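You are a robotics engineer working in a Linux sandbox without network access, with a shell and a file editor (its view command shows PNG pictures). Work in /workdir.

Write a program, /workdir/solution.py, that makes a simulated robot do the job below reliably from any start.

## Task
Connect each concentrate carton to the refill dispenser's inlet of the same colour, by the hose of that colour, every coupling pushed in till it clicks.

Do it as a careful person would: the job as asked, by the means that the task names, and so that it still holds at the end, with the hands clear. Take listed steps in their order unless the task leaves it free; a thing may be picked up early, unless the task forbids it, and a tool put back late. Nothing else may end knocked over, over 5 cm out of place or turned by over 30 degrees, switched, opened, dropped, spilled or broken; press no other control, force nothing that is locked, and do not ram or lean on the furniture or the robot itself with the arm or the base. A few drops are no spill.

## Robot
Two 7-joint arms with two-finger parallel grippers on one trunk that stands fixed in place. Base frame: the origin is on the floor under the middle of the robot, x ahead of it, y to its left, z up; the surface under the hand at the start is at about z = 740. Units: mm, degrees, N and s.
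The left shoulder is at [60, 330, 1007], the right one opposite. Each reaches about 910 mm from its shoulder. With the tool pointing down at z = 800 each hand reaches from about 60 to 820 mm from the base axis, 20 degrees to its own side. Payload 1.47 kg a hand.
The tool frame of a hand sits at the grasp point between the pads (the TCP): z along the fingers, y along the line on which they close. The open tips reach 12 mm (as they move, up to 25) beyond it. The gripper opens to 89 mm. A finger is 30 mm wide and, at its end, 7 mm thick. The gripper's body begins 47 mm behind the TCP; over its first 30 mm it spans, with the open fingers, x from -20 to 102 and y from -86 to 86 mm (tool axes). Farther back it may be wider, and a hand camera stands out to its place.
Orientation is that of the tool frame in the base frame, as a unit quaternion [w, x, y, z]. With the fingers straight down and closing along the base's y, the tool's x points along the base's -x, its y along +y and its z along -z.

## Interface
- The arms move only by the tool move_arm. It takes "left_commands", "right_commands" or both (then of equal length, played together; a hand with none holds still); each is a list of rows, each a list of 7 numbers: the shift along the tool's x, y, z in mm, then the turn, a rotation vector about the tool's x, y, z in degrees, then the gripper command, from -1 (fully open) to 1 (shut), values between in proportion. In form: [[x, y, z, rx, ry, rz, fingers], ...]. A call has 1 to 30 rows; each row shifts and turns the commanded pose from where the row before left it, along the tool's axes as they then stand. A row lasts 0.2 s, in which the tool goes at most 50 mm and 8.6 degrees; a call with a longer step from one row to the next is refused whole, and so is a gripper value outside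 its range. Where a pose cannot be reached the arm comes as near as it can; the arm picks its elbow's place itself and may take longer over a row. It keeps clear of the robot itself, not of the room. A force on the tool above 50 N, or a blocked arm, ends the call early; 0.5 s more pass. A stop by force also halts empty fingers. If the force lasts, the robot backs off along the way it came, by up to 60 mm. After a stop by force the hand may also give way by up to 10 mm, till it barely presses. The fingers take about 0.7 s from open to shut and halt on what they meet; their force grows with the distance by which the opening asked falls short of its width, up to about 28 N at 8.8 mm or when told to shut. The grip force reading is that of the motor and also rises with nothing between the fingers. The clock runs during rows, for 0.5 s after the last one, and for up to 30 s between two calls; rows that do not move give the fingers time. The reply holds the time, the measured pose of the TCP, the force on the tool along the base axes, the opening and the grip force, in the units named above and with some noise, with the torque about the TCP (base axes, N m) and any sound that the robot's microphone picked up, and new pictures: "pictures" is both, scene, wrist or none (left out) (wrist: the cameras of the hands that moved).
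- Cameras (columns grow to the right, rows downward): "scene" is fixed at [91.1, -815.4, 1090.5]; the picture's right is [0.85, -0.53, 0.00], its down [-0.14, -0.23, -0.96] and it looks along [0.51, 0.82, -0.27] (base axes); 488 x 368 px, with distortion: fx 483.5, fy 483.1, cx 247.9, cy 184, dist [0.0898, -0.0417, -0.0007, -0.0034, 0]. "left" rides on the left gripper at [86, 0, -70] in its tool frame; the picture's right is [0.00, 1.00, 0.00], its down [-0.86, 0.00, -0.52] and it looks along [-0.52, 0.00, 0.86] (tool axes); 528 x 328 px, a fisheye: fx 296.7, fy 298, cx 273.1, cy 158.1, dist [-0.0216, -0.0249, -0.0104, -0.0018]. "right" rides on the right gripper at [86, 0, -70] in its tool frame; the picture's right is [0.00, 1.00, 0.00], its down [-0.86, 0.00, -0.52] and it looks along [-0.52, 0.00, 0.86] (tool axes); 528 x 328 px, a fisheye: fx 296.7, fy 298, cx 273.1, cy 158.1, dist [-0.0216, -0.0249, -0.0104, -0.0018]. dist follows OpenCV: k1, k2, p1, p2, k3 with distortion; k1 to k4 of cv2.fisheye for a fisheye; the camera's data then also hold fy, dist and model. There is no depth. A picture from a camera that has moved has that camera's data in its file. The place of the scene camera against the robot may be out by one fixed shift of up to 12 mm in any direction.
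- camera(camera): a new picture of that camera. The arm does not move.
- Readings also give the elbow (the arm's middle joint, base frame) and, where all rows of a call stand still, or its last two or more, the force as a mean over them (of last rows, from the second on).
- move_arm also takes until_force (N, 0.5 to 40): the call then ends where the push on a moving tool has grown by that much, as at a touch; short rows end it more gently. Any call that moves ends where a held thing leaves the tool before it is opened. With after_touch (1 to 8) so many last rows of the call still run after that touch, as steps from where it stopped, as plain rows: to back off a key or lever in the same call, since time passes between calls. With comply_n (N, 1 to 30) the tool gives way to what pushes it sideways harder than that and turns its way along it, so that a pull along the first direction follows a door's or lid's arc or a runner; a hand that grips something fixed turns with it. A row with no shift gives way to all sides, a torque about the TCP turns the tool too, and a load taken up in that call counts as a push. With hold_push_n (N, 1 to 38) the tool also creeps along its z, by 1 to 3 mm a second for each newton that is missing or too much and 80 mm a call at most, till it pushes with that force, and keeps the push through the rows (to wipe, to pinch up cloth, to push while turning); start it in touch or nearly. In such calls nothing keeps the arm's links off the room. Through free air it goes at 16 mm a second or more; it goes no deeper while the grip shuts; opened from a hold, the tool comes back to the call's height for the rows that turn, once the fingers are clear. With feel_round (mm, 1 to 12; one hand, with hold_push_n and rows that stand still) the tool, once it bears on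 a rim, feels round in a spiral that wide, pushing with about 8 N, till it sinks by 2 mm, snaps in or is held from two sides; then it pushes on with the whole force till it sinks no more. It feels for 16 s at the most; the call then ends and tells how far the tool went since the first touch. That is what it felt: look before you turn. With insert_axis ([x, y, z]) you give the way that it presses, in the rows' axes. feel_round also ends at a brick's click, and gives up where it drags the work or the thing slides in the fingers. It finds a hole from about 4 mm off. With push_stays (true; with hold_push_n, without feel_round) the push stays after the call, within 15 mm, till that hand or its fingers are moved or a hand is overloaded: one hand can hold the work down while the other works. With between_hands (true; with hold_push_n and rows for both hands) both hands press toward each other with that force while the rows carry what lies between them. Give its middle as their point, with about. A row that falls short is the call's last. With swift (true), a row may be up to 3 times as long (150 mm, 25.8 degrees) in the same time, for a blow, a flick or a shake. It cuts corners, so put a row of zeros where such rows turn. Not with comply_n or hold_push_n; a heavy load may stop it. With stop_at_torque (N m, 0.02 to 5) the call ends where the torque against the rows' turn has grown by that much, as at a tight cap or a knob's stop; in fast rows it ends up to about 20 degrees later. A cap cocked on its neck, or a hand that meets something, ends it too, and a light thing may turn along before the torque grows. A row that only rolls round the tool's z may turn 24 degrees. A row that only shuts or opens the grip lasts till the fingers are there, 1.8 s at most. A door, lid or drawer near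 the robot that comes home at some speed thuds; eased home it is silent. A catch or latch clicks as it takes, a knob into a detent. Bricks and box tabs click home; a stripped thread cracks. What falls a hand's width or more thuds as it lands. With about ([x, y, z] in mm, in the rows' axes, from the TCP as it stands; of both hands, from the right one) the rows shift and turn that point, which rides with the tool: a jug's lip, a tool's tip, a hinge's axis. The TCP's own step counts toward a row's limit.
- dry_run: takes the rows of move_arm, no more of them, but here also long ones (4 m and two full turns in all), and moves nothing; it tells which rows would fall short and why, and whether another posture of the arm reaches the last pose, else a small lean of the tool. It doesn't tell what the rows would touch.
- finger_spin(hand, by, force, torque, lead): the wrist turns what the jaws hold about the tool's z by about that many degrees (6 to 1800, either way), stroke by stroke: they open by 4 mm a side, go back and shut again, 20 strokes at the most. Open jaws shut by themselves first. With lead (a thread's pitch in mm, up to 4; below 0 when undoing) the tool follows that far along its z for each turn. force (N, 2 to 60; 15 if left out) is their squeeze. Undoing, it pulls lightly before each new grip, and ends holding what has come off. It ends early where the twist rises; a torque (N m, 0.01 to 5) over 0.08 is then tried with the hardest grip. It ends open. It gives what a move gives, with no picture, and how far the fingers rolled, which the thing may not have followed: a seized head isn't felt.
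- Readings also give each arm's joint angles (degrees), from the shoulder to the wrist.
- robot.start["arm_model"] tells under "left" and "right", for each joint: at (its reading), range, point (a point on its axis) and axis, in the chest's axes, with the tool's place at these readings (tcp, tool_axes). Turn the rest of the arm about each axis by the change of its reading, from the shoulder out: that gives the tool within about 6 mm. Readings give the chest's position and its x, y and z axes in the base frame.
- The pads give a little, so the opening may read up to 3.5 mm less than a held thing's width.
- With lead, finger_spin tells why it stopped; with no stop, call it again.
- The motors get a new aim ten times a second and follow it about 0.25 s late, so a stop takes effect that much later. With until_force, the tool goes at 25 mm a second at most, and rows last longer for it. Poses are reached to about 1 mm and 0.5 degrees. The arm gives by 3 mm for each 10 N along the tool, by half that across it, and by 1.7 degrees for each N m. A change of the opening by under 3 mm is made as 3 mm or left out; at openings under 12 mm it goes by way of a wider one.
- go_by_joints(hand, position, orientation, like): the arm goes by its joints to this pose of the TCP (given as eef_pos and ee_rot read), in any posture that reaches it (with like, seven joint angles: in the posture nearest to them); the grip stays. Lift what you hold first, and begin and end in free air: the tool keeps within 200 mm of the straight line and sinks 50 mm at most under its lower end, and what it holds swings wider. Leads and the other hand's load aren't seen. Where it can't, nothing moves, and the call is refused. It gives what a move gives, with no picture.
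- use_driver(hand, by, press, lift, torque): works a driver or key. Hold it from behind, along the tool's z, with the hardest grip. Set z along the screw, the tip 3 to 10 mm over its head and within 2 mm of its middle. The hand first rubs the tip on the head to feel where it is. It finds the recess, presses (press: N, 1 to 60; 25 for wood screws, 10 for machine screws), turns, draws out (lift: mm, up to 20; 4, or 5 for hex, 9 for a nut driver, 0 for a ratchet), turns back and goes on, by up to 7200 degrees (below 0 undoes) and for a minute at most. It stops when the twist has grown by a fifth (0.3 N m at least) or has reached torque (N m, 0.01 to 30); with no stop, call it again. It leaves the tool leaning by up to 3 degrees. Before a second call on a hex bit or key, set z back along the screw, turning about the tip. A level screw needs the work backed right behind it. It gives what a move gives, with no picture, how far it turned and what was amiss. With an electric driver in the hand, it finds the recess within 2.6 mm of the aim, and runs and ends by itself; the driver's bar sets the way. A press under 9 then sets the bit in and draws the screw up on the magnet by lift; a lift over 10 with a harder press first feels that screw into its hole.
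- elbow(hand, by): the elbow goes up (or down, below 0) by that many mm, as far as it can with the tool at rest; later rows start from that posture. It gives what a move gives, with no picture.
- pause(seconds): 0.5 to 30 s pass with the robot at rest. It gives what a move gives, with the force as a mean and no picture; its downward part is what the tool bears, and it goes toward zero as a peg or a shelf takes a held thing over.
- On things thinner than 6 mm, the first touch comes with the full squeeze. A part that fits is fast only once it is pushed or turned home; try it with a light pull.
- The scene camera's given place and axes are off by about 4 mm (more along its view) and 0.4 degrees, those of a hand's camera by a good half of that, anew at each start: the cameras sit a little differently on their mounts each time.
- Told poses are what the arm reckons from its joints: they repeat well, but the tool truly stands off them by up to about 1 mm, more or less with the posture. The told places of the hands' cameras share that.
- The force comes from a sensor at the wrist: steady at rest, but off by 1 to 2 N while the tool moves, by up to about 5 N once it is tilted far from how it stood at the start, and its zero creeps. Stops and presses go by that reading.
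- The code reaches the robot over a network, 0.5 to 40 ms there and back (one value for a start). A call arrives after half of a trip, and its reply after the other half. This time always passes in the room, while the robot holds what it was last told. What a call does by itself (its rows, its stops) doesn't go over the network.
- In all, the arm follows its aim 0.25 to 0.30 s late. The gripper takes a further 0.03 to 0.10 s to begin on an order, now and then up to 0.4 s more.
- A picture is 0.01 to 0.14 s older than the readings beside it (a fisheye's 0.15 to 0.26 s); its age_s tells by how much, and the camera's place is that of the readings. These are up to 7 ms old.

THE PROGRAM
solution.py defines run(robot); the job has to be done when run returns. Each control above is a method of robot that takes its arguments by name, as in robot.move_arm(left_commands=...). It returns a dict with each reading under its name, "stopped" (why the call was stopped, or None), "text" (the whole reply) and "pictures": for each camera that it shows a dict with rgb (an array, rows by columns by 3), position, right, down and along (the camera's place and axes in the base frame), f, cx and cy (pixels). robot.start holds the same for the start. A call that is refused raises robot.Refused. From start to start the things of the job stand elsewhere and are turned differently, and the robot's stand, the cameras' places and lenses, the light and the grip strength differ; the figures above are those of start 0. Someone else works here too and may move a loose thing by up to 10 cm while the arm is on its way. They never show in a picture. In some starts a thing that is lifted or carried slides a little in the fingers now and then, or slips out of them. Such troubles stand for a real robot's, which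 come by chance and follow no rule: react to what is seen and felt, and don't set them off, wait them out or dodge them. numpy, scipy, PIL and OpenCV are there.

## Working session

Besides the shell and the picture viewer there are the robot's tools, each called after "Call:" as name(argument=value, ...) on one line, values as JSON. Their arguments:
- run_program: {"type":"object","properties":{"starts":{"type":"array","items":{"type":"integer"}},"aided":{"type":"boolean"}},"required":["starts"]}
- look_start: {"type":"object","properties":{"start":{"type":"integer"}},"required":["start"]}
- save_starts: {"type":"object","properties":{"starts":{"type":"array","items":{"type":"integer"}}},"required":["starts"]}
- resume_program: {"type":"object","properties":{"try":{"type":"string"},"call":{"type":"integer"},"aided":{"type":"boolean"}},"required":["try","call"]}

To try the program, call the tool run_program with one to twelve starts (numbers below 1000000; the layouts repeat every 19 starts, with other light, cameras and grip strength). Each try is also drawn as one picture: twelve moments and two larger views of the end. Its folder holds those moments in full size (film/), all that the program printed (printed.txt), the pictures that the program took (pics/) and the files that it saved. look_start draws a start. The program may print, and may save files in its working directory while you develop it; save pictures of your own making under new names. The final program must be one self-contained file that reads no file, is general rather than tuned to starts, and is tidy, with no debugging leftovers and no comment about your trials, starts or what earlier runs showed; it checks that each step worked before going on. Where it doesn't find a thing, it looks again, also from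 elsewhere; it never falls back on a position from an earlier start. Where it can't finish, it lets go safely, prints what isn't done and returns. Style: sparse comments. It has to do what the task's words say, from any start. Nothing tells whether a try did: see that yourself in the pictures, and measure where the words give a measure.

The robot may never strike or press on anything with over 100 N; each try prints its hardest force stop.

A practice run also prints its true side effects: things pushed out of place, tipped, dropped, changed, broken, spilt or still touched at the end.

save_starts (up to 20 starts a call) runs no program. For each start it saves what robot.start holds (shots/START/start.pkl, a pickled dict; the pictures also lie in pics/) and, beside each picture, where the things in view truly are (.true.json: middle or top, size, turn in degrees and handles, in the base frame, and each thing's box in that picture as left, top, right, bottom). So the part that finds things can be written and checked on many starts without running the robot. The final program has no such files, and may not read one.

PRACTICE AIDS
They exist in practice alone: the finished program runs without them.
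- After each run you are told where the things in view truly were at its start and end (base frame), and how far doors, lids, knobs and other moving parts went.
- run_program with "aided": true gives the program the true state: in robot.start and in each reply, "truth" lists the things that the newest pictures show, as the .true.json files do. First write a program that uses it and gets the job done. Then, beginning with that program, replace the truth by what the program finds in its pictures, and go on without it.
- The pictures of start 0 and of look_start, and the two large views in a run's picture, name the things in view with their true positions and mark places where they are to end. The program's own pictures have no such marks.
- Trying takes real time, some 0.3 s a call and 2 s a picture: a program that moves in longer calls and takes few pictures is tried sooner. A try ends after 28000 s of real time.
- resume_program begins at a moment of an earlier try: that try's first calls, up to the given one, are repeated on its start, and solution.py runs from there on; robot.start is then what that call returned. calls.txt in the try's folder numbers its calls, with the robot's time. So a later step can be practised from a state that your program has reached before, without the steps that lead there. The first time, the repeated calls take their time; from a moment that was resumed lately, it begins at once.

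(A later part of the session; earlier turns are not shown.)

```bash
cd /workdir; cat src/b_vision.py; cat ex/harness.py; cat br.py sv.py lg.py ed.py; ls runs
```

```text
@dataclass(eq=False)
class Socket:
    colour: str
    centre: np.ndarray
    yaw: float = 0.0  # of the way in
    score: float = 0.0
    filled: bool = False
    clicked: bool = False

    @property
    def inward(self):
        return heading(self.yaw)


@dataclass(eq=False)
class Coupling:
    colour: str
    centre: np.ndarray
    yaw: float
    pitch: float = 0.0
    roll: float = 0.0
    score: float = 0.0
    socket: Socket = None
    leg: np.ndarray = None

    @property
    def axes(self):
        return axes(self.yaw, self.pitch, self.roll)

    def at(self, along):
        return self.centre + along * self.axes[:, 0]


def ring(radius, count):
    angles = np.arange(count) * 2 * np.pi / count
    return radius * np.stack([np.zeros(count), np.cos(angles), np.sin(angles)], axis=1)


def socket_scores(views, centres, yaw=0.0):
    """For each colour, how much these places look like an upright disc with a dark hole."""
    total, seen = {name: 0.0 for name in COLOURS}, 0.0
    shape = np.vstack([ring(10.0, 8), ring(18.5, 8), np.zeros((1, 3))]) @ axes(yaw).T
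    for view in views:
        uv = view.project(centres[:, None] + shape)
        weight = sample(view.clear, uv).min(axis=1) * (view.origin[2] - centres[:, 2] < 1.5 * np.abs(
            (centres - view.origin) @ heading(yaw)))
        light, chroma = sample(view.light, uv), sample(view.chroma, uv)
        hole = np.clip((np.sort(light[:, :8], axis=1)[:, 2] - light[:, 16]) / 0.3, 0, 1)
        rim = np.linalg.norm(chroma[:, :8] - chroma[:, 8:16], axis=2) + np.abs(light[:, :8] - light[:, 8:16])
        rim = np.clip(rim / 0.35, 0, 1).mean(axis=1)
        for name in COLOURS:
            disc = sample(view.masks[name], uv[:, :8]).mean(axis=1)
            total[name] = total[name] + weight * disc * rim * (0.2 + 0.8 * hole)
        seen = seen + weight
    return {name: score / np.maximum(seen, 1.5) for name, score in total.items()}


def find_sockets(views, table, low, high, yaw=0.0):
    """The two likeliest sockets of each colour between two corners (x, y)."""
    grid = np.mgrid[low[0]:high[0]:3.0, low[1]:high[1]:3.0, 0:1].reshape(3, -1).T + UP * (table + SOCKET_HEIGHT)
    tinted = np.zeros(len(grid), bool)
    for view in views:
        tinted |= sample(cv2.dilate(view.coloured, np.ones((5, 5))), view.project(grid)) > 0.5
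    grid, sockets = grid[tinted], []
    if len(grid):
        for name, scores in socket_scores(views, grid, yaw).items():
            for _ in range(2):
                best = scores.argmax()
                sockets.append(Socket(name, grid[best], yaw, scores[best]))
                scores = np.where(np.abs(grid[:, 1] - grid[best, 1]) < 45, 0.0, scores)
    return [socket for socket in sockets if socket.score > 0.35]


def fit_socket(views, socket, table):
    """Refines a socket's place and turn from the edges of its disc and hole in near views."""
    offsets = np.mgrid[-14:14.1:2, -10:10.1:2, -6:6.1:2].reshape(3, -1).T
    scores = socket_scores(views, socket.centre + offsets, socket.yaw)[socket.colour]
    if scores.max() < 0.3:
        return None
    fit = np.r_[socket.centre + np.average(offsets, axis=0, weights=(scores / scores.max()) ** 12), socket.yaw, 0, 0]
    spokes = ring(1.0, 28)
    for reach in (3.5, 2.0, 1.2):
        marks, turned = [], spokes @ axes(fit[3]).T
        for view in views:
            logs = np.log(view.rgb + 8.0)
            paint = np.median(sample(logs, view.project(fit[:3] + 10.0 * turned)), axis=0)
            ground = np.median(sample(logs, view.project(fit[:3] + 19.0 * turned)), axis=0)
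            outward = logs @ ((ground - paint) / np.sum((ground - paint) ** 2)).astype("f4")
            for kind, (radius, image) in enumerate(((DISC_RADIUS, outward), (HOLE_RADIUS, view.light))):
                uv = view.project(fit[:3] + radius * turned)
                run = np.roll(uv, 1, axis=0) - np.roll(uv, -1, axis=0)
                normals = unit(run[:, ::-1] * [1, -1])
                normals *= np.sign(np.sum(normals * (uv - uv.mean(axis=0))))
                shift, slope = find_edges(image, uv, normals, max(2.0, reach * view.scale(fit[:3])))
                weight = np.clip(slope / 0.12, 0, 1) * sample(view.clear, uv)
                marks.append((view, kind, radius, uv + shift[:, None] * normals, normals, weight))

        def errors(x):
            turned = spokes @ axes(x[3]).T
            misses = [(((view.project(x[:3] + radius * turned) - found) * normals).sum(axis=1) + x[4 + kind]) * weight
                      for view, kind, radius, found, normals, weight in marks]
            return np.concatenate([*misses, x[4:] * 0.5, [0.02 * (x[3] - socket.yaw), 0.5 * (x[2] - table - SOCKET_HEIGHT)]])

        fit = least_squares(errors, fit, loss="cauchy", f_scale=0.5).x
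    score = socket_scores(views, fit[None, :3], fit[3])[socket.colour][0]
    return Socket(socket.colour, fit[:3], fit[3], score) if score > 0.55 else None


def outline(eye):
    """Points on a coupling's coloured silhouette and their outward normals, in its own frame, seen from eye."""
    half = np.array([BODY_HALF, BODY_SIDE / 2, BODY_SIDE / 2])
    core = half - BODY_ROUNDING
    points, runs, outs = [], [], []
    for k, i, j in ((0, 1, 2), (1, 2, 0), (2, 0, 1)):
        for a, b in ((1, 1), (1, -1), (-1, 1), (-1, -1)):
            if (a * eye[i] > core[i]) != (b * eye[j] > core[j]):
                for place in np.linspace(-0.9, 0.9, 7 if k == 0 else 5):
                    point = np.zeros(3)
                    point[[k, i, j]] = place, a, b
                    points.append(point * core)
                    runs.append(np.eye(3)[k])
                    outs.append(point * (1 - np.eye(3)[k]))
    points, runs, outs = np.array(points), np.array(runs), np.array(outs)
    normals = unit(np.cross(runs, points - eye))
    normals *= np.sign((normals * outs).sum(axis=1))[:, None]
    points = points + BODY_ROUNDING * normals

    stations = np.array([-15.0, -17.5, -20.0, -25.0, -29.0, -33.0])
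    radii = np.array([5.3, 5.0, 4.7, HOSE_RADIUS, HOSE_RADIUS, HOSE_RADIUS])
    beads, sizes = np.outer(stations, [1, 0, 0]), radii + 1.2
    if eye[0] > 0:
        beads, sizes = np.vstack([beads, np.outer([15, 19, 23, 26], [1, 0, 0])]), np.r_[sizes, [5.5] * 4]
    gaps = np.linalg.norm(np.cross(unit(points - eye)[:, None], beads - eye), axis=2)
    bare = (gaps > sizes).all(axis=1)

    side = unit(np.cross([1.0, 0.0, 0.0], eye))
    sides = np.repeat([side, -side], len(stations), axis=0)
    tail = np.tile(beads[:len(stations)], (2, 1)) + sides * np.tile(radii, 2)[:, None]
    bounds = (np.array([-half - 1, half + 1])[:, None] - eye) / (tail - eye + 1e-9)
    free = bounds.min(axis=0).max(axis=1) > bounds.max(axis=0).min(axis=1)
    return np.vstack([points[bare], tail[free]]), np.vstack([normals[bare], sides[free]])


CORE_POINTS = np.array([[x, y, 0.0] for x in (-9, -3, 3, 9) for y in (-5, 0, 5)])
TAIL_POINTS = np.outer([-17.0, -21.0, -26.0, -31.0, -36.0], [1, 0, 0])


def coupling_scores(views, coupling, offsets, margin=2.0):
    """How well a coupling, moved by each offset, matches its colour's masks; up to 1."""
    turn, total, seen = coupling.axes, 0.0, 0.0
    for view in views:
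        rim, normals = outline((view.origin - coupling.centre) @ turn)
        apart = max(margin, 2.0 / view.scale(coupling.centre)) * normals
        local = np.vstack([rim - apart, rim + apart, CORE_POINTS, TAIL_POINTS, [[NOSE_TIP, 0, 0]]])
        uv = view.project(coupling.centre + local @ turn.T)
        weight = (sample(view.clear, uv) > 0.99).mean() ** 6
        shifts = view.project(coupling.centre + offsets) - view.project(coupling.centre)
        own = sample(view.masks[coupling.colour], uv + shifts[:, None])
        other = sample(view.coloured, uv + shifts[:, None]) - own
        count = len(rim)
        inside, outside = own[:, :count] + 0.5 * other[:, :count], own[:, count:2 * count]
        filled = (own + 0.6 * other)[:, 2 * count:]
        core, tail, nose = filled[:, :len(CORE_POINTS)], filled[:, len(CORE_POINTS):-1], own[:, -1]
        solid = core.mean(axis=1) * np.clip(2.5 * own[:, 2 * count:2 * count + len(CORE_POINTS)].mean(axis=1), 0, 1)
        match = (inside - outside).mean(axis=1) * solid * (0.6 + 0.4 * tail.mean(axis=1)) * (1 - 0.15 * nose)
        total, seen = total + weight * match, seen + weight
    return total / max(seen, 0.9)


def fit_coupling(views, coupling, table, reaches=(3.5, 2.0, 1.5)):
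    """Refines a coupling's pose from the edges of its colour in the views."""
    fit = np.r_[coupling.centre, coupling.yaw, coupling.pitch, coupling.roll, 0.0]
    for reach in reaches:
        turn, marks = axes(*fit[3:6]), []
        for view in views:
            rim, normals = outline((view.origin - fit[:3]) @ turn)
            uv = view.project(fit[:3] + rim @ turn.T)
            normals = unit(view.project(fit[:3] + (rim + 0.1 * normals) @ turn.T) - uv)
            tint = np.minimum(view.tints[coupling.colour], 1.0)
            shift, slope = find_edges(-tint, uv, normals, max(2.0, reach * view.scale(fit[:3])))
            found = uv + shift[:, None] * normals
            beyond = sample(view.coloured, found + 3 * normals)
            weight = np.clip(slope / 0.12 - 0.2, 0, 1) * sample(view.clear, found + 2 * normals) * (1 - 0.6 * beyond)
            marks.append((view, rim, found, normals, weight))

        def errors(x):
            turn = axes(*x[3:6])
            misses = [(((view.project(x[:3] + rim @ turn.T) - found) * normals).sum(axis=1) + x[6]) * weight
                      for view, rim, found, normals, weight in marks]
            rise = x[2] - table - BODY_SIDE / 2
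            return np.concatenate([*misses, [0.04 * rise, 0.5 * min(rise + 2, 0), 0.06 * x[4], 0.06 * x[5], x[6]]])

        fit = least_squares(errors, fit, loss="cauchy", f_scale=0.8, x_scale=[1, 1, 1, 3, 3, 3, 0.3], max_nfev=15).x
    result = Coupling(coupling.colour, fit[:3], wrap(fit[3]), fit[4], fit[5])
    result.score = coupling_scores(views, result, np.zeros((1, 3)))[0]
    return result


def match_coupling(views, colour, place, table, yaws=range(0, 360, 15), span=9.0):
    """The coupling of this colour that fits best near a place."""
    offsets = np.mgrid[-span:span + 0.1:span / 4, -span:span + 0.1:span / 4, -3:7:3.0].reshape(3, -1).T
    trials = []
    for yaw in yaws:
        scores = coupling_scores(views, Coupling(colour, place, yaw), offsets, 3.0)
        trials.append(Coupling(colour, place + offsets[scores.argmax()], yaw, score=scores.max()))
    first = max(trials, key=lambda trial: trial.score)
    if first.score < 0.2:
        return first
    rivals = [t for t in trials if abs(wrap(t.yaw - first.yaw)) > 40 and t.score > 0.75 * first.score]
    starts = [first] + sorted(rivals, key=lambda trial: -trial.score)[:2]
    return max((fit_coupling(views, start, table) for start in starts), key=lambda fit: fit.score)


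def thick_places(views, colour, table, low, high):
    """Places between two corners where all views show something of this colour that is thicker than a hose."""
    pitch = 3.0
    plane = np.moveaxis(np.mgrid[low[0]:high[0]:pitch, low[1]:high[1]:pitch, 0:1][..., 0], 0, -1)
    best, height = np.zeros(plane.shape[:2], "f4"), np.zeros(plane.shape[:2])
    for rise in (9.0, 17.0, 27.0, 38.0):
        total, seen = 0.0, 0.0
        for view in views:
            uv = view.project(plane + UP * (table + rise))
            weight = sample(view.clear, uv)
            total, seen = total + weight * sample(view.masks[colour], uv), seen + weight
        filled = cv2.GaussianBlur(((total / np.maximum(seen, 1)) ** 2).astype("f4"), (0, 0), 5.5 / pitch)
        filled *= 1 - 0.003 * rise
        best, height = np.maximum(best, filled), np.where(filled > best, rise, height)
    peaks = np.argwhere((best > 0.3) & (best == cv2.dilate(best, np.ones((5, 5)))))
    peaks = sorted(peaks, key=lambda peak: -best[tuple(peak)])
    return [plane[tuple(peak)] + UP * (table + height[tuple(peak)]) for peak in peaks]


def nearest_views(views, place, count=4):
    shown = [view for view in views if sample(view.clear, view.project(place + ring(20.0, 4))).min() > 0.99]
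    return sorted(shown, key=lambda view: np.linalg.norm(view.origin - place))[:count]


def find_couplings(views, colour, table, low, high, is_free=lambda place: True):
    """Couplings of one colour between two corners (x, y), the clearest first."""
    found = []
    for place in list(filter(is_free, thick_places(views, colour, table, low, high)))[:6]:
        near = nearest_views(views, place)
        if near:
            found.append(match_coupling(near, colour, place, table))
    kept = []
    for coupling in sorted(found, key=lambda c: -c.score):
        if coupling.score > 0.3 and is_free(coupling.centre):
            if all(np.linalg.norm(coupling.centre - other.centre) > 15 for other in kept):
                kept.append(coupling)
    return kept


def hose_evidence(views, colour, points):
    """Along a hose's middle every view shows its colour, or that of a hose lying on it."""
    own, other, seen = 0.0, 0.0, 0.0
    for view in views:
        uv = view.project(points)
        weight = sample(view.clear, uv) * (300.0 / np.linalg.norm(points - view.origin, axis=-1)) ** 3
        mask = sample(view.masks[colour], uv)
        own, other, seen = own + weight * mask, other + weight * (sample(view.coloured, uv) - mask), seen + weight
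    return own / np.maximum(seen, 0.2), other / np.maximum(seen, 0.2)


def trace_hose(views, coupling, table, length):
    """The middle line of a hose from a coupling's nose on, as far as it is seen."""
    step, beam = 10.0, 40
    turns, rises = np.mgrid[-32:33:8.0, -6:6.1:2.0].reshape(2, -1)
    paths = np.array([[coupling.at(along) for along in (20.0, 10.0, 0.0, -10.0, -20.0)]])
    yaws, scores, best = np.array([coupling.yaw + 180.0]), np.zeros(1), (0.0, paths[0])
    views = sorted(views, key=lambda view: np.linalg.norm(view.origin - coupling.at(-150.0)))[:5]
    for _ in range(int(length / step) - 1):
        ahead = np.radians(yaws[:, None] + turns)
        moves = np.stack([step * np.cos(ahead), step * np.sin(ahead), rises + 0 * ahead], axis=-1)
        tips = paths[:, -1, None] + moves
        tips[..., 2] = np.maximum(tips[..., 2], table + HOSE_RADIUS)
        own, other = hose_evidence(views, coupling.colour, tips)
        gains = own + 0.45 * other - 0.3 - 0.2 * (turns / 32) ** 2 - 0.01 * np.abs(rises) - 0.001 * (tips[..., 2] - table)
        totals = (scores[:, None] + gains).ravel()
        order = np.argsort(-totals)[:20 * beam]
        cells = np.round(tips.reshape(-1, 3)[order] / [2.0, 2.0, 3.0])
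        kept = order[np.sort(np.unique(cells, axis=0, return_index=True)[1])[:beam]]
        paths = np.concatenate([paths[kept // len(turns)], tips.reshape(-1, 1, 3)[kept]], axis=1)
        yaws, scores = np.degrees(ahead).ravel()[kept], totals[kept]
        if scores[0] > best[0]:
            best = scores[0], paths[0]
    return best[1]


def find_ends(views, colour, table, area, known, is_free):
    """Adds the free ends of a hose to the known ones; a faint or missing end is sought by following the hose."""
    found = find_couplings(views, colour, table, *area, is_free) if len(known) < 2 else []
    ends = (known + found)[:2]
    if len(known) < 2 and ends and (len(ends) < 2 or ends[1].score < 0.6):
        line = trace_hose(views, ends[0], table, HOSE_LENGTH)
        if len(line) * 10.0 > HOSE_LENGTH - 40:
            run = line[-2] - line[-6]
            yaws = np.degrees(np.arctan2(run[1], run[0])) + np.arange(-45, 46, 15)
            for place in line[-1:-6:-2]:
                near = nearest_views(views, place)
                if near:
                    found.append(match_coupling(near, colour, place + UP * 3, table, yaws))
        rivals = [end for end in found if np.linalg.norm(end.centre - ends[0].centre) > 15 and is_free(end.centre)]
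        merits = [end.score + 0.2 * (np.linalg.norm(end.centre - line[-2]) < 35) for end in rivals]
        ends[1:] = [rivals[np.argmax(merits)]] if rivals and max(merits) > 0.4 else []
    for end in ends:
        end.leg = trace_hose(views, end, table, HOSE_LENGTH / 2)
    return ends


def resample(line, count):
    lengths = np.r_[0.0, np.cumsum(np.linalg.norm(np.diff(line, axis=0), axis=1))]
    return np.stack([np.interp(np.linspace(0, lengths[-1], count), lengths, column) for column in line.T], axis=1)


def lies_over(views, *ends):
    """Where the legs of two ends meet: whether the first is on top anywhere, and whether the second is."""
    lines = [resample(end.leg, 5 * len(end.leg)) for end in ends]
    gaps = np.linalg.norm(lines[0][:, None, :2] - lines[1][:, :2], axis=2)
    meetings, count = ndimage.label(gaps < 7.0, np.ones((3, 3)))
    verdicts = [False, False]
    for label in range(1, count + 1):
        if gaps[meetings == label].min() < 4.0:
            parts = [line[np.unique(rows)] for line, rows in zip(lines, np.nonzero(meetings == label))]
            hidden = [np.sort(hose_evidence(views, end.colour, part)[1])[-3:].mean() for end, part in zip(ends, parts)]
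            lead = hidden[1] - hidden[0] + (parts[0][:, 2].mean() - parts[1][:, 2].mean()) / 15.0
            verdicts[int(lead < 0)] = True
    return verdicts


def slip_in_hand(view, coupling):
    """How far a held coupling sits above its expected pose and how far its nose is raised, from its cross edges."""
    across, arc = np.array([-6.5, -5.0, -3.5, 3.5, 5.0, 6.5]), np.radians([-50, -30, -10, 10, 30, 50])
    edges = np.array([[[12.4, y, 8.4] for y in across], [[-12.4, y, 8.4] for y in across],
                      [[-12.4, y, -8.4] for y in 7.0 * np.tanh(across / 3)],
                      [[-13.0, 5.5 * np.sin(angle), 5.5 * np.cos(angle)] for angle in arc]])
    trials = np.mgrid[-9:9.1:0.25, -24:24.1:1.0].reshape(2, -1).T
    turns = Rotation.from_euler("y", -trials[:, 1:], degrees=True).as_matrix()
    local = np.einsum("nij,ekj->neki", turns, edges) + trials[:, 0, None, None, None] * UP
    slope = np.gradient(cv2.GaussianBlur(np.log(view.rgb + 8), (0, 0), 1.0), axis=0)
    found = sample(slope, view.project(coupling.centre + local @ coupling.axes.T)).mean(axis=2)
    scores = np.sqrt(np.minimum(np.linalg.norm(found, axis=-1), 0.4)).sum(axis=1)
    return trials[np.argmax(scores - (trials[:, 0] / 12) ** 2 - (trials[:, 1] / 30) ** 2)]


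# ---- development harness ----
import pickle, time, traceback
LOG, NOTES, SCENES = [], [], []
class Spy:
    def __init__(s, robot):
        s._r = robot; s.start = robot.start; s.Refused = robot.Refused; LOG.append(('start', {}, robot.start))
    def __getattr__(s, name):
        f = getattr(s._r, name)
        def g(**kw):
            r = f(**kw); q = dict(r)
            if q.get('pictures'):
                q['pictures'] = {h: dict(p, rgb=cv2.imencode('.jpg', np.asarray(p['rgb']), [1, 97, cv2.IMWRITE_JPEG_SAMPLING_FACTOR, cv2.IMWRITE_JPEG_SAMPLING_FACTOR_444])[1]) for h, p in q['pictures'].items()}
            LOG.append((name, kw, q)); return r
        return g
_run = run
def run(robot):
    t = time.process_time()
    try:
        _run(Spy(robot))
    except Exception:
        print(traceback.format_exc()[-900:])
    finally:
        pickle.dump(LOG, open('log.pkl', 'wb')); pickle.dump(SCENES, open('scenes.pkl', 'wb'))
        open('notes.txt', 'w').write('\n'.join(NOTES) + '\ncpu %.0f calls %d\n' % (time.process_time() - t, len(LOG)))
def note(*a):
    with np.printoptions(precision=1, suppress=True, linewidth=300):
        NOTES.append(' '.join(str(x) for x in a).replace('np.float64', '').replace('array', ''))
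def keep(scene):
    X, Y = np.meshgrid(np.arange(scene.face + 15, scene.face - 330, -1.6), np.mean(scene.row_span) + np.arange(430, -390, -1.6), indexing='ij')
    P = np.stack([X, Y, X * 0 + 748], -1); best = np.full(X.shape, 1e9); im = np.zeros(X.shape + (3,))
    for v in scene.views:
        uv = v.project(P); d = np.linalg.norm(P - v.origin - [90, 0, 0], axis=-1) + 1e6 * (sample(v.clear, uv) < .99)
        m = d < best; im[m] = sample(v.rgb, uv)[m]; best = np.minimum(best, d)
    SCENES.append(dict(call=len(LOG), im=(255 * (im / 255) ** .75).astype(np.uint8), corner=(X[0, 0], Y[0, 0]), sockets=[dict(vars(s), centre=s.centre.copy()) for s in scene.sockets],
                       ends=[dict(vars(e), socket=scene.sockets.index(e.socket) if e.socket else None) for e in scene.ends]))
def describe(layout, plan):
    N = [c[:2] + str(k) for c in COLOURS for k in (1, 2)]
    ends, spots, seats, counts = (p[0] for p in schedule(layout, plan[None]))
    return '%.1f ' % plan_costs(layout, plan[None])[0] + ' '.join('%s%s%d' % (N[e], '~' if p >= 0 else '>', layout.park_ys[p] if p >= 0 else layout.sockets[s]) for e, p, s, c in zip(ends, spots, seats, counts) if c) \
        + ' | ' + ' '.join(N[a] + '/' + N[b] for a, b in np.argwhere(layout.over) if layout.movable[b] or layout.movable[b ^ 1]) + ' | ' + ' '.join('%s:%.1f' % (n, h) for n, h in zip(N, layout.hindrances) if h > .3)
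"""brief notes: br.py run [first_survey last_survey] [-v]"""
import sys, re
v = '-v' in sys.argv; args = [a for a in sys.argv[1:] if a != '-v']
lo, hi = (int(args[1]), int(args[2])) if len(args) > 1 else (0, 99)
n = -1; out = []
for l in open(f'runs/{args[0]}/notes.txt'):
    l = l.rstrip()
    if l.startswith('survey'): n += 1
    if not lo <= max(n, 0) <= hi: continue
    l = re.sub(r'\s+', ' ', l).replace('[ ', '[')
    if l.startswith('survey'): out.append('\n#%d ' % n + (re.sub(r'/1\.0|/30', '', l[7:]) if v else l.split()[1]))
    elif l.startswith('plan'): out.append('\n   ' + l[5:]) if v else None
    elif l.startswith('--'): out.append(('\n   ' if v else ' ') + re.sub(r'\.\d*', '', l[3:]))
    elif l.startswith(' socket'):
        m = re.findall(r'-?\d+\.\d*', l)
        if 'None' in l or abs(float(m[0]) - float(m[3])) > 5 or abs(float(m[1]) - float(m[4])) > 5 or abs(float(m[6])) > 2.5: out.append(' {' + l[1:] + '}')
    elif l.startswith(' coupling'):
        m = [float(x) for x in re.findall(r'-?\d+\.\d*', l)]
        if m[-1] < 0.7 or abs(m[4]) > 8 or abs(m[5]) > 10 or m[2] > 753: out.append(' {' + l[1:] + '}')
    elif l.startswith(' entry'): out.append(' e' + l[7:]) if not l.startswith(' entry 0.0') else None
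    elif l.startswith(' carried'):
        m = [float(x) for x in re.findall(r'-?\d+\.\d*', l)]
        if sum(x * x for x in m) > 2: out.append(' F' + l[9:])
    elif l.startswith(' in hand'):
        m = [float(x) for x in re.findall(r'-?\d+\.\d*', l)]
        if abs(m[-2]) > 1.5 or abs(m[-1]) > 7: out.append(' {' + l[1:] + '}')
    elif l.startswith(' heard'): out.append(' ' + ' '.join(l.split()[k] for k in (1, 3, 5, 7)))
    elif l.startswith('sockets'): pass
    elif l.startswith(' seat doubtful'): out.append(' ?' + l.split()[2][:2])
    elif l.startswith(' stop'):
        m = re.findall(r'-?\d+\.\d*', l); k = 'touch' if 'changed by' in l else 'reach' if 'out of reach' in l else 'LIMIT' if 'limit' in l else 'left' if 'left the' in l else 'felt' if 'sank' in l else l[-40:]
        out.append(' <%s@%s z%d F%d,%d,%d>' % (k, l.split()[1], float(m[2]), *map(float, m[3:6])) if k != 'felt' else '')
    else: out.append(' <' + re.sub(r'\.\d*', '', l.strip().replace('stopped in row', 'r').replace('the force on the tool changed by as mu', 'touch'))[:120] + '>')
print(''.join(out))
"""usage: sv.py run first last [step] -> v/s.png : survey mosaics"""
import sys, pickle, cv2, numpy as np
run = sys.argv[1]
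S = pickle.load(open(f'runs/{run}/scenes.pkl', 'rb'))
idx = [int(a) for a in sys.argv[2].split(',')] if len(sys.argv) == 3 else list(range(int(sys.argv[2]), min(len(S), int(sys.argv[3]) + 1)))
C = dict(pink=(255, 120, 190), purple=(200, 80, 255), blue=(60, 140, 255), green=(0, 220, 0), yellow=(255, 230, 0))
tiles = []
for i in idx:
    s = S[i]; im = s['im'].copy(); x0, y0 = s['corner']
    px = lambda p: (int(round((y0 - p[1]) / 1.6)), int(round((x0 - p[0]) / 1.6)))
    for e in s['ends']:
        if e['socket'] is None:
            d = np.array([np.cos(np.radians(e['yaw'])), np.sin(np.radians(e['yaw'])), 0])
            cv2.line(im, px(e['centre']), px(e['centre'] + 30 * d), (255, 255, 255), 1)
    for k in s['sockets']:
        cv2.circle(im, px(k['centre']), 3, C[k['colour']], -1 if k['filled'] else 1)
    im = im[:205]
    cv2.putText(im, f"{i} c{s['call']}", (4, 198), 0, 0.45, (255, 255, 0), 1)
    tiles.append(im)
cols = 3 if len(tiles) > 4 else 2
while len(tiles) % cols: tiles.append(tiles[0] * 0)
out = np.vstack([np.hstack(tiles[k:k + cols]) for k in range(0, len(tiles), cols)])
if cols == 2: out = cv2.resize(out, None, fx=1.5, fy=1.5, interpolation=cv2.INTER_CUBIC)
cv2.imwrite('v/s.png', out[..., ::-1]); print(len(S), out.shape)
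import sys, pickle, numpy as np
L = pickle.load(open(f'runs/{sys.argv[1]}/log.pkl', 'rb'))
h = sys.argv[4] if len(sys.argv) > 4 else 'left'
np.set_printoptions(precision=1, suppress=True, linewidth=220)
for i in range(int(sys.argv[2]), int(sys.argv[3]) + 1):
    n, kw, r = L[i]
    extra = {k: v for k, v in r.items() if ('reach' in k or 'short' in k or k == 'heard')}
    rows = kw.get(h + '_commands')
    if n == 'camera': continue
    if n == 'dry_run': print(i, n, r.get('text', '')[:200]); continue
    print(i, n[:4], len(rows) if rows else '', 't%.0f' % r['time'], np.array(r[h + '_eef_pos']), 'F', np.array(r[h + '_ft_force']), 'w%.1f' % r[h + '_width'], np.array(r[h + '_joint angles']).round(), str(r['stopped'] or '')[:50], str(extra)[:260] if extra else '')
A, B, C, D, E, F = ('/workdir/src/%s.py' % n for n in ('a_core', 'b_vision', 'c_plan', 'd_motion', 'e_scene', 'f_job'))
def sub(path, old, new):
    s = open(path).read(); assert s.count(old) == 1, (path, s.count(old), old); open(path, 'w').write(s.replace(old, new))
002_start0
003_start0
004_start0
005_start0
008_start1
008_start11
008_start15
008_start26
008_start37
008_start7
009_start7
010_start0
010_start15
010_start7
011_start0
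012_start0
012_start7
013_start7
014_start26
014_start7
015_start1
015_start2
015_start3
015_start4
015_start5
015_start7
```

View /workdir/start0/pics/000_scene.png

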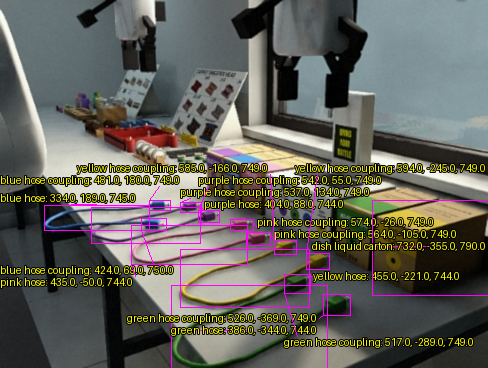

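```bash
cd /workdir; python3 br.py 015_start1 | cut -c1-420; echo; python3 br.py 015_start4 | cut -c1-420
```

```text
#0 16 17 left pink [472 18 750 ] 26 plug [536 76 780] snap 21 4.1 14.3
#1 65 66 right yellow [469 -85 749] -2 park [453 -317 749] <touch@81 z775 F0,0,0>
#2 90 91 right green [450 -206 748] -39 plug [536 -2 780] snap 28 4.4 15.2
#3 148 149 right yellow [484 43 752] 19 plug [536 -83 780] e0.7 0.0 0.0 0.0 {in hand [-0. 0. 0.1] 2.5 2.0} <no click: push 14 depth 1 touch 0 [-13 -1 5]> <felt [5 -0 4] None> snap 38 5.9 17.1
#4 221 222 left blue [419 324 751] 51 plug [539 -44 780] snap 35 5.6 18.4
#5 285 286 right yellow [450 -214 747] -34 park [453 -317 749 ]
#6 310 311 right green [397 -257 748] -62 plug [536 -164 780] snap 16 4.7 14.9
#7 357 tug 358 right yellow [534 -196 749 ] [444 -135 767 ] [-67 -18 0 ] <touch@360 z770 F0,0,2>
#8 370 tug 371 right yellow [530 -197 747] [485 -177 768] [-67 -18 0 ] <touch@373 z799 F0,0,2>
#9 383 384 left purple [524 150 750] 25 plug [536 37 780] e0.6 -5.0 -5.0 0.0 snap 30 4.5 16.3
#10 436 437 left purple [496 215 749] 31 park [453 170 749 ]
#11 460 461 left blue [339 213 751] 78 plug [536 247 780] snap 25 5.7 16.8
#12 512 513 left purple [470 181 751] 34 plug [536 340 780] {socket purple [548. 340. 780.] (([546.3, 337.9, 779.9]), (3.3), 1.0)} snap 24 4.6 17.4
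#13 565 566 left pink [455 126 750] 40 plug [536 157 780] snap 23 4.8 16.5
#14 615 tug 617 right yellow [507 -177 747] [469 -162 766] [-60 -35 0 ] ?gr
#15 630 631 right yellow [437 -223 748] -41 plug [524 -257 780] {socket yellow [536. -257. 780.] (([536.8, -258.1, 779.6]), (-15.2), 1.0)} <touch@637 z819 F-1,0,0> {socket yellow [536.8 -258.1 779.6] (([536.9, -258.1, 779.4]), (-13.2), 0.86)} <touch@645 z818 F0,0,0> {socket yellow [536.9 -258.1 779.4] (([537.3, -258.2, 779.2]), (-14.8), 0.95)} e1.4 20.0 0.0 0.0 {in hand [-0.2 -0. 0.5] -1.75 5.0} <touch@668 z823 F0,1,
#16 686 687 right yellow [451 -236 747] -40 plug [525 -255 779] {socket yellow [537.3 -258.2 779.2] (([537.7, -258.2, 779. ]), (-15.0), 1.0)} {socket yellow [547.5 -258.2 779. ] (([545.3, -258.5, 779.4]), (-14.3), 1.0)} <touch@704 z815 F0,1,0> {socket yellow [547. -258.5 779.4] (([545.5, -258.5, 779.1]), (-16.0), 1.0)} <touch@727 z824 F-1,0,0> <touch@729 z824 F-1,0,0> <touch@731 z824 F0,0,0> <FAILED plug> ?gr
#17 745 746 right yellow [458 -236 747] -37 plug [534 -255 779] {socket yellow [545.5 -258.5 779.1] (([544.7, -258.5, 779.8]), (-13.7), 1.0)} {socket yellow [547.3 -258.5 779.8] (([544.9, -258.6, 779.5]), (-14.8), 1.0)} {socket yellow [547.3 -258.6 779.5] (([545.2, -258.5, 779.2]), (-14.3), 1.0)} <touch@785 z820 F0,0,-1> <touch@787 z819 F0,0,0> <touch@789 z819 F0,0,0> <FAILED plug> ?gr
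#18 803 804 right yellow [456 -236 748 ] -39 plug [533 -255 779] {socket yellow [545.2 -258.5 779.2] (([545. , -258.5, 779.4]), (-14.2), 1.0)} {socket yellow [547.1 -258.5 779.4] (([544.9, -258.4, 779.5]), (-16.6), 1.0)} {socket yellow [547.7 -258.4 779.5] (([545.3, -258.5, 779.4]), (-16.5), 1.0)} <touch@845 z821 F0,1,1> <touch@847 z820 F0,0,0> <touch@849 z820 F0,0,0> <FAILED plug> ?gr
#19 863 864 right yellow [459 -234 748] -38 plug [533 -255 779] {socket yellow [545.3 -258.5 779.4] (([545. , -258.6, 779.6]), (-15.6), 1.0)} {socket yellow [547.2 -258.6 779.6] (([544.7, -258.6, 779.9]), (-15.4), 1.0)} {socket yellow [547.5 -258.6 779.9] (([545.1, -258.6, 779.6]), (-15.2), 1.0)} <touch@903 z818 F0,0,0> <touch@905 z818 F0,1,0> <touch@907 z818 F0,0,0> <FAILED plug> ?gr
#20 921 922 right yellow [457 -236 746] -39 plug [533 -255 779] {socket yellow [545.1 -258.6 779.6] (([544.9, -258.5, 779.9]), (-15.3), 1.0)} {socket yellow [547.3 -258.5 779.9] (([545.7, -258.5, 779.1]), (-14.5), 1.0)} {socket yellow [547.1 -258.5 779.1] (([545.2, -258.3, 779.4]), (-14.3), 1.0)} <touch@961 z816 F0,0,0> <touch@963 z815 F0,0,0> <touch@965 z815 F0,0,0> <FAILED plug> ?gr
#21 979 980 right yellow [456 -237 747] -39 plug [533 -255 779] {socket yellow [545.2 -258.3 779.4] (([545.6, -258.3, 779. ]), (-14.4), 1.0)} <touch@987 z815 F0,1,0> {socket yellow [547.1 -258.3 779. ] (([545.2, -258.4, 779.4]), (-13.9), 1.0)} {socket yellow [547.1 -258.4 779.4] (([544.8, -258.2, 779.8]), (-14.8), 1.0)} {in hand [0.3 -0. -0.2] -5.0 5.0} <touch@1020 z815 F0,1,1> <touch@1022 z814 F0,1,0> <touch@1024 z8
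#22 1038 1039 right yellow [458 -236 748] -40 plug [533 -255 779] {socket yellow [544.8 -258.2 779.8] (([545.5, -258.3, 779.4]), (-15.3), 1.0)} <touch@1046 z814 F0,1,0> {socket yellow [547.5 -258.3 779.4] (([545.2, -258.2, 779.4]), (-14.6), 1.0)} {socket yellow [547.3 -258.2 779.4] (([545.7, -258.2, 779. ]), (-14.5), 1.0)} <touch@1078 z814 F0,1,1> <touch@1080 z813 F0,1,0> <touch@1082 z811 F0,1,0> <FAILED plug> ?gr
#23 1095 1096 right yellow [457 -237 748 ] -40 plug [534 -255 779 ] {socket yellow [545.7 -258.2 779. ] (([545.2, -258. , 779.7]), (-16.3), 1.0)} {socket yellow [547.7 -258. 779.7] (([544.8, -258.2, 779.6]), (-13.6), 1.0)} <touch@1113 z816 F0,1,0> {socket yellow [547.2 -258.2 779.6] (([545.1, -258.3, 779.5]), (-14.3), 1.0)} {in hand [-0.5 0. 0.1] -2.5 3.0} <touch@1135 z806 F0,0,0> <touch@1137 z804 F0,0,0> <touch@1139
#24 1153 1154 right yellow [458 -238 748 ] -41 plug [533 -255 779] {socket yellow [545.1 -258.3 779.5] (([545.2, -258.3, 779.4]), (-16.5), 1.0)} {socket yellow [547.5 -258.3 779.4] (([545.2, -258.4, 779.5]), (-13.6), 1.0)} <touch@1171 z815 F0,1,0> {socket yellow [546.9 -258.4 779.5] (([545.5, -258.1, 779.1]), (-15.2), 1.0)} <touch@1194 z807 F0,1,0> <touch@1196 z804 F-1,0,2> <touch@1198 z802 F0,1,0> <FAILED plug>
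#25 1212 1213 right yellow [441 -244 747] -44 plug [533 -255 779] {socket yellow [545.5 -258.1 779.1] (([545.8, -258.2, 778.8]), (-14.9), 1.0)} {socket yellow [547.2 -258.2 778.8] (([545. , -258.3, 779.5]), (-14.4), 1.0)} <touch@1230 z815 F0,1,0> {socket yellow [547. -258.3 779.5] (([545.3, -258.3, 779.1]), (-15.0), 1.0)} F[-0.2 0.8 -1.2] <touch@1252 z802 F0,0,0> <touch@1254 z801 F0,0,0> <touch@1256 z801 F-1,0,2> <FA
#26 1270 1271 right yellow [441 -245 750] -46 plug [533 -255 779] {socket yellow [545.3 -258.3 779.1] (([545.1, -258. , 779.6]), (-14.0), 1.0)} <touch@1278 z816 F0,1,0> {socket yellow [547.1 -258. 779.6] (([545. , -258.3, 779.5]), (-14.7), 1.0)} <touch@1288 z815 F0,0,0> {socket yellow [547.1 -258.3 779.5] (([545.2, -258.1, 779.2]), (-14.3), 1.0)} snap 22 -2.6 14.8 ?gr ?ye
#27 1344 <cpu 157 calls 1344>


#0 16 17 right purple [581 34 750 ] 39 plug [635 -65 780] <left@32 z808 F0,0,0> <FAILED carry>
#1 43 44 left purple [578 42 750] 43 park [552 7 749]
#2 68 69 right purple [555 8 750] 21 plug [638 -64 780] snap 25 4.2 14.4
#3 120 121 left purple [538 99 749] 40 park [552 172 749]
#4 144 145 left purple [552 216 751] 53 park [552 172 749]
#5 168 170 right yellow [526 -225 752] 20 plug [638 -185 780] e0.3 0.0 0.0 0.0 <touch@181 z775 F0,0,3> snap 35 5.6 17.8
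#6 227 228 left blue [504 190 749] -31 park [552 112 749] F[0.6 -0.4 -1.9]
#7 251 252 left purple [569 205 749] 51 plug [635 232 780] snap 23 2.1 13.5
#8 300 301 left pink [551 -102 752 ] -36 plug [635 52 780] e3.0 20.0 0.0 5.0 snap 22 4.4 15.4
#9 353 tug 354 left pink [630 18 776] [557 46 792] [-67 -18 0 ]
#10 367 369 right blue [588 153 750] 0 plug [635 -146 780] <no click: push 14 depth 0 touch -0 [-14 -0 4]> <felt [6 -0 3] None> snap 30 6.8 13.5
#11 430 431 right pink [585 90 749] 19 plug [635 -26 780] <reach@438 z904 F0,0,0> snap 24 4.1 15.1
#12 483 484 left blue [551 132 748] 59 plug [635 142 780] snap 26 4.1 15.2
#13 535 536 right green [558 -300 751] -45 plug [638 -107 780] e2.9 20.0 0.0 0.0 {in hand [-0.2 -0. 0.5] -5.25 5.0}
#14 606 607 right green [500 -320 751] -62 park [554 -337 749 ]
#15 631 tug 632 right green [624 -267 750] [571 -222 766] [-70 0 0] <touch@634 z774 F-1,-1,2>
#16 646 647 right green [562 -301 750] -72 plug [638 -104 781] e0.5 10.0 0.0 0.0 snap 27 3.8 13.8
#17 700 tug 701 right yellow [625 -118 751] [515 -49 771] [-60 35 0 ] <touch@705 z777 F1,0,0> ?pi ?pi ?pu ?pu ?bl ?bl ?gr ?ye
#18 715 716 right green [498 -170 783] 17 park [554 -247 749 ] {coupling [499.3 -169.9 784.1] ypr [18.8 10.1 4.5] 0.76} <touch@726 z803 F0,-1,0> <touch@728 z803 F0,-1,0> <touch@730 z803 F-1,-1,0> <touch@732 z803 F-1,-2,0> <FAILED carry> <touch@734 z803 F-1,-1,-4> <touch@735 z803 F-2,-2,0> <touch@736 z803 F-1,-1,0> ?pi ?pu ?pu ?bl ?bl ?gr ?ye
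#19 746 747 right green [497 -170 784] 19 park [554 -277 749 ] {coupling [499.8 -171.5 784.1] ypr [17.5 10.1 -3.5] 0.73} <touch@759 z801 F-1,0,0> <touch@761 z801 F0,0,0> <touch@763 z801 F0,0,0> <touch@765 z801 F0,0,0> <FAILED carry> <touch@767 z803 F-3,-1,1> <touch@768 z804 F-1,0,0> <touch@769 z804 F0,0,0> ?pi ?pu ?pu ?bl ?bl ?gr ?ye
#20 778 779 right green [497 -171 785] 18 park [554 -307 749 ] {coupling [498.5 -171.5 785.5] ypr [19.9 8.9 4.2] 0.77} <touch@789 z803 F-2,-2,0> <touch@791 z803 F-1,-1,0> <touch@793 z803 F-2,-2,0> <touch@795 z803 F-1,0,0> <FAILED carry> <touch@797 z804 F-3,-1,-1> <touch@798 z804 F-2,0,0> <touch@799 z804 F-1,0,0> ?pi ?pu ?pu ?bl ?bl ?gr ?ye
#21 809 810 right green [497 -172 785] 19 park [554 -247 749 ] {coupling [499.3 -171.6 784.6] ypr [20.8 7.7 4.5] 0.76} <touch@819 z803 F-3,-1,0> <touch@821 z803 F-3,-1,0> <touch@823 z803 F-4,-3,0> <touch@825 z803 F-4,-4,0> <FAILED carry> <touch@828 z804 F-7,-6,0> <touch@829 z804 F-7,-5,-1> ?pi ?pu ?pu ?bl ?bl ?gr ?ye
#22 839 840 right green [497 -173 785] 19 park [554 -337 749 ] {coupling [498.5 -172.6 785. ] ypr [21.3 8.5 1.8] 0.78} <touch@849 z804 F0,-1,0> <touch@851 z803 F2,-1,0> <touch@853 z803 F1,-2,0> <touch@855 z803 F0,-2,0> <FAILED carry> <touch@858 z805 F-4,-3,0> <touch@859 z805 F-2,-4,0> ?pi ?pu ?pu ?bl ?bl ?gr ?ye
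#23 869 870 right green [497 -173 784] 20 park [554 -277 749 ] {coupling [498.8 -173.7 785. ] ypr [20.8 8.4 5.1] 0.77} <touch@880 z803 F0,0,-1> <touch@882 z803 F-1,-1,0> <touch@884 z803 F-1,0,0> <touch@886 z803 F0,0,-9> <FAILED carry> <touch@888 z803 F0,-1,-7> <touch@889 z804 F-3,-3,-1> <touch@890 z804 F-1,0,-2> ?pi ?pu ?pu ?bl ?bl ?gr ?ye
#24 900 901 right green [497 -174 784] 19 park [554 -367 749 ] {coupling [499.3 -173.7 784.4] ypr [22. 7.7 1.8] 0.76} <touch@911 z803 F0,0,0> <touch@913 z803 F-2,0,0> <touch@915 z803 F-1,0,0> <touch@917 z803 F0,-2,-11> <FAILED carry> <touch@919 z803 F-3,-3,-4> <touch@920 z803 F-3,-3,-1> <touch@921 z804 F-3,-3,-1> ?pi ?pu ?pu ?bl ?bl ?gr ?ye
#25 931 932 right green [497 -175 784] 20 park [554 -217 749 ] {coupling [498.7 -174.5 785.2] ypr [22.6 8.3 2.5] 0.77} <touch@941 z804 F0,0,0> <touch@943 z803 F0,-1,0> <touch@945 z804 F0,-2,-7> <touch@949 z824 F-3,-2,-12> <touch@951 z822 F-4,-2,-11> <touch@953 z818 F-2,-1,-12> <touch@955 z816 F-3,-1,-11> <FAILED carry> <touch@958 z809 F-8,-5,-1> <touch@959 z809 F-8,-5,-2> ?pi ?pu ?pu ?bl ?bl ?gr ?ye
#26 968 969 right green [495 -176 784] 18 park [554 -307 749 ] {coupling [496.5 -176.3 785.7] ypr [19.5 7.5 4. ] 0.78} <touch@978 z804 F0,0,0> <touch@980 z804 F0,0,-4> <touch@982 z804 F0,0,-9> <left@984 z814 F0,0,1> <left@985 z814 F-1,-1,0> <FAILED carry> ?pi ?pu ?pu ?bl ?bl ?gr ?ye
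#27 995 996 right green [496 -175 782] 20 park [554 -247 749 ] {coupling [497.9 -175.1 784.2] ypr [22.9 8.8 -0.4] 0.76} <touch@1008 z822 F0,-1,-13> <touch@1010 z820 F-2,-2,-12> <touch@1012 z818 F-4,-1,-11> <touch@1014 z815 F0,-2,-13> <FAILED carry> <touch@1017 z809 F-5,-3,-3> <touch@1018 z809 F-5,-3,-2> ?pi ?pu ?pu ?bl ?bl ?gr ?ye
#28 1027 1028 right green [494 -176 785] 19 park [554 -187 749 ] {coupling [495.8 -176.8 785. ] ypr [19.7 5.9 4.1] 0.77} <touch@1040 z822 F4,2,-15> <touch@1042 z817 F3,2,-15> <touch@1044 z813 F5,3,-16> <touch@1046 z810 F3,1,-14> <FAILED carry> <touch@1048 z808 F-7,-3,-3> <touch@1049 z808 F-5,-2,0> <touch@1050 z808 F-5,-2,0> ?pi ?pu ?pu ?bl ?bl ?gr ?ye
#29 1059 1061 right green [530 -304 750] 13 park [554 -337 749 ] ?pi ?pu ?pu ?bl ?bl ?gr ?ye
#30 1085 1086 right green [503 -175 784] 18 park [554 -337 749 ] {coupling [504.8 -175.9 784.7] ypr [18.8 7.9 6.3] 0.77} e4.9 -70.0 0.0 0.0 <touch@1093 z802 F-1,0,0> <touch@1094 z803 F0,0,-1> <FAILED pick> ?pi ?pu ?pu ?bl ?bl ?gr ?ye
#31 1103 1105 right green [503 -176 784 ] 18 park [554 -337 749 ] {coupling [504.5 -174.5 783.4] ypr [20.5 9.3 8.5] 0.75} e4.2 20.0 0.0 0.0 <touch@1112 z859 F-4,-2,3> <FAILED pick> ?pi ?pu ?pu ?bl ?bl ?gr ?ye
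#32 1121 tug 1122 right green [503 -176 784] [386 -284 778] [-70 0 0] <touch@1126 z784 F2,0,0> ?pi ?pu ?pu ?bl ?bl ?gr ?ye
#33 1135 1136 right green [503 -176 784] 18 park [554 -337 749 ] {coupling [505.1 -176.2 784.1] ypr [19.9 9. 8.9] 0.76} e1.7 20.0 0.0 0.0 <touch@1143 z860 F-2,-1,0> <FAILED pick> ?pi ?pu ?pu ?bl ?bl ?gr ?ye
#34 1152 tug 1154 right green [503 -176 783] [389 -286 777] [-70 0 0] <touch@1158 z785 F1,1,0> ?pi ?pu ?pu ?bl ?bl ?gr ?ye
#35 1168 1169 right green [543 -330 750 ] 6 park [554 83 749 ] <touch@1180 z829 F-2,-2,0> <touch@1182 z829 F0,0,-1> <touch@1184 z829 F-1,-1,-1> <touch@1186 z829 F-1,0,-1> <FAILED carry> ?pi ?pu ?pu ?bl ?bl ?gr ?ye
#36 1199 1200 right green [504 -172 784] 18 park [554 -337 749 ] {coupling [506.2 -172.2 784.3] ypr [19.5 9.3 7.8] 0.76} <touch@1213 z821 F1,-4,-12> <touch@1215 z818 F-2,-2,-13> <touch@1217 z816 F-3,-2,-11> <touch@1219 z813 F-3,-1,-12> <FAILED carry> <touch@1221 z809 F-1,2,-11> <touch@1222 z808 F-7,-4,-3> <touch@1223 z808 F-7,-3,-2> ?pi ?pi ?pu ?pu ?bl ?bl ?gr ?ye
#37 1233 1234 right green [499 -195 784] 22 park [554 -111 749 ] {coupling [501.1 -196.2 785.5] ypr [22.5 8.3 8.3] 0.80} <touch@1245 z822 F6,2,-15> <touch@1247 z817 F6,3,-14> F[-16.6 -5.7 -12.9] <touch@1252 z814 F-1,0,-11> <touch@1253 z809 F-5,-1,-8> ?pi ?pi ?pu ?pu ?bl ?bl ?gr ?ye
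#38 1262 1263 right green [547 -286 751] -25 plug [635 -266 780] {socket green [647. -266. 780.] None} {socket green [646. -300. 780.] (([645.7, -300.9, 781. ]), (10.3), 1.0)} <touch@1277 z817 F-1,-1,-1> {socket green [646.9 -300.9 781. ] (([646.3, -300.8, 780.7]), (10.6), 1.0)} <touch@1287 z818 F-2,-1,0> {socket green [647.2 -300.8 780.7] (([646.4, -300.5, 780.6]), (10.7), 1.0)} snap 24 3.0 14.6 ?pi ?pu ?pu ?bl ?bl 
#39 1342 tug 1343 right yellow [552 -187 781] [512 -184 801] [-49 -49 0 ] <touch@1347 z805 F1,0,-3> <cpu 249 calls 1351>
```

```bash
cd /workdir; python3 sv.py 015_start4 0 14
```

```text
40 (1025, 1539, 3)
```

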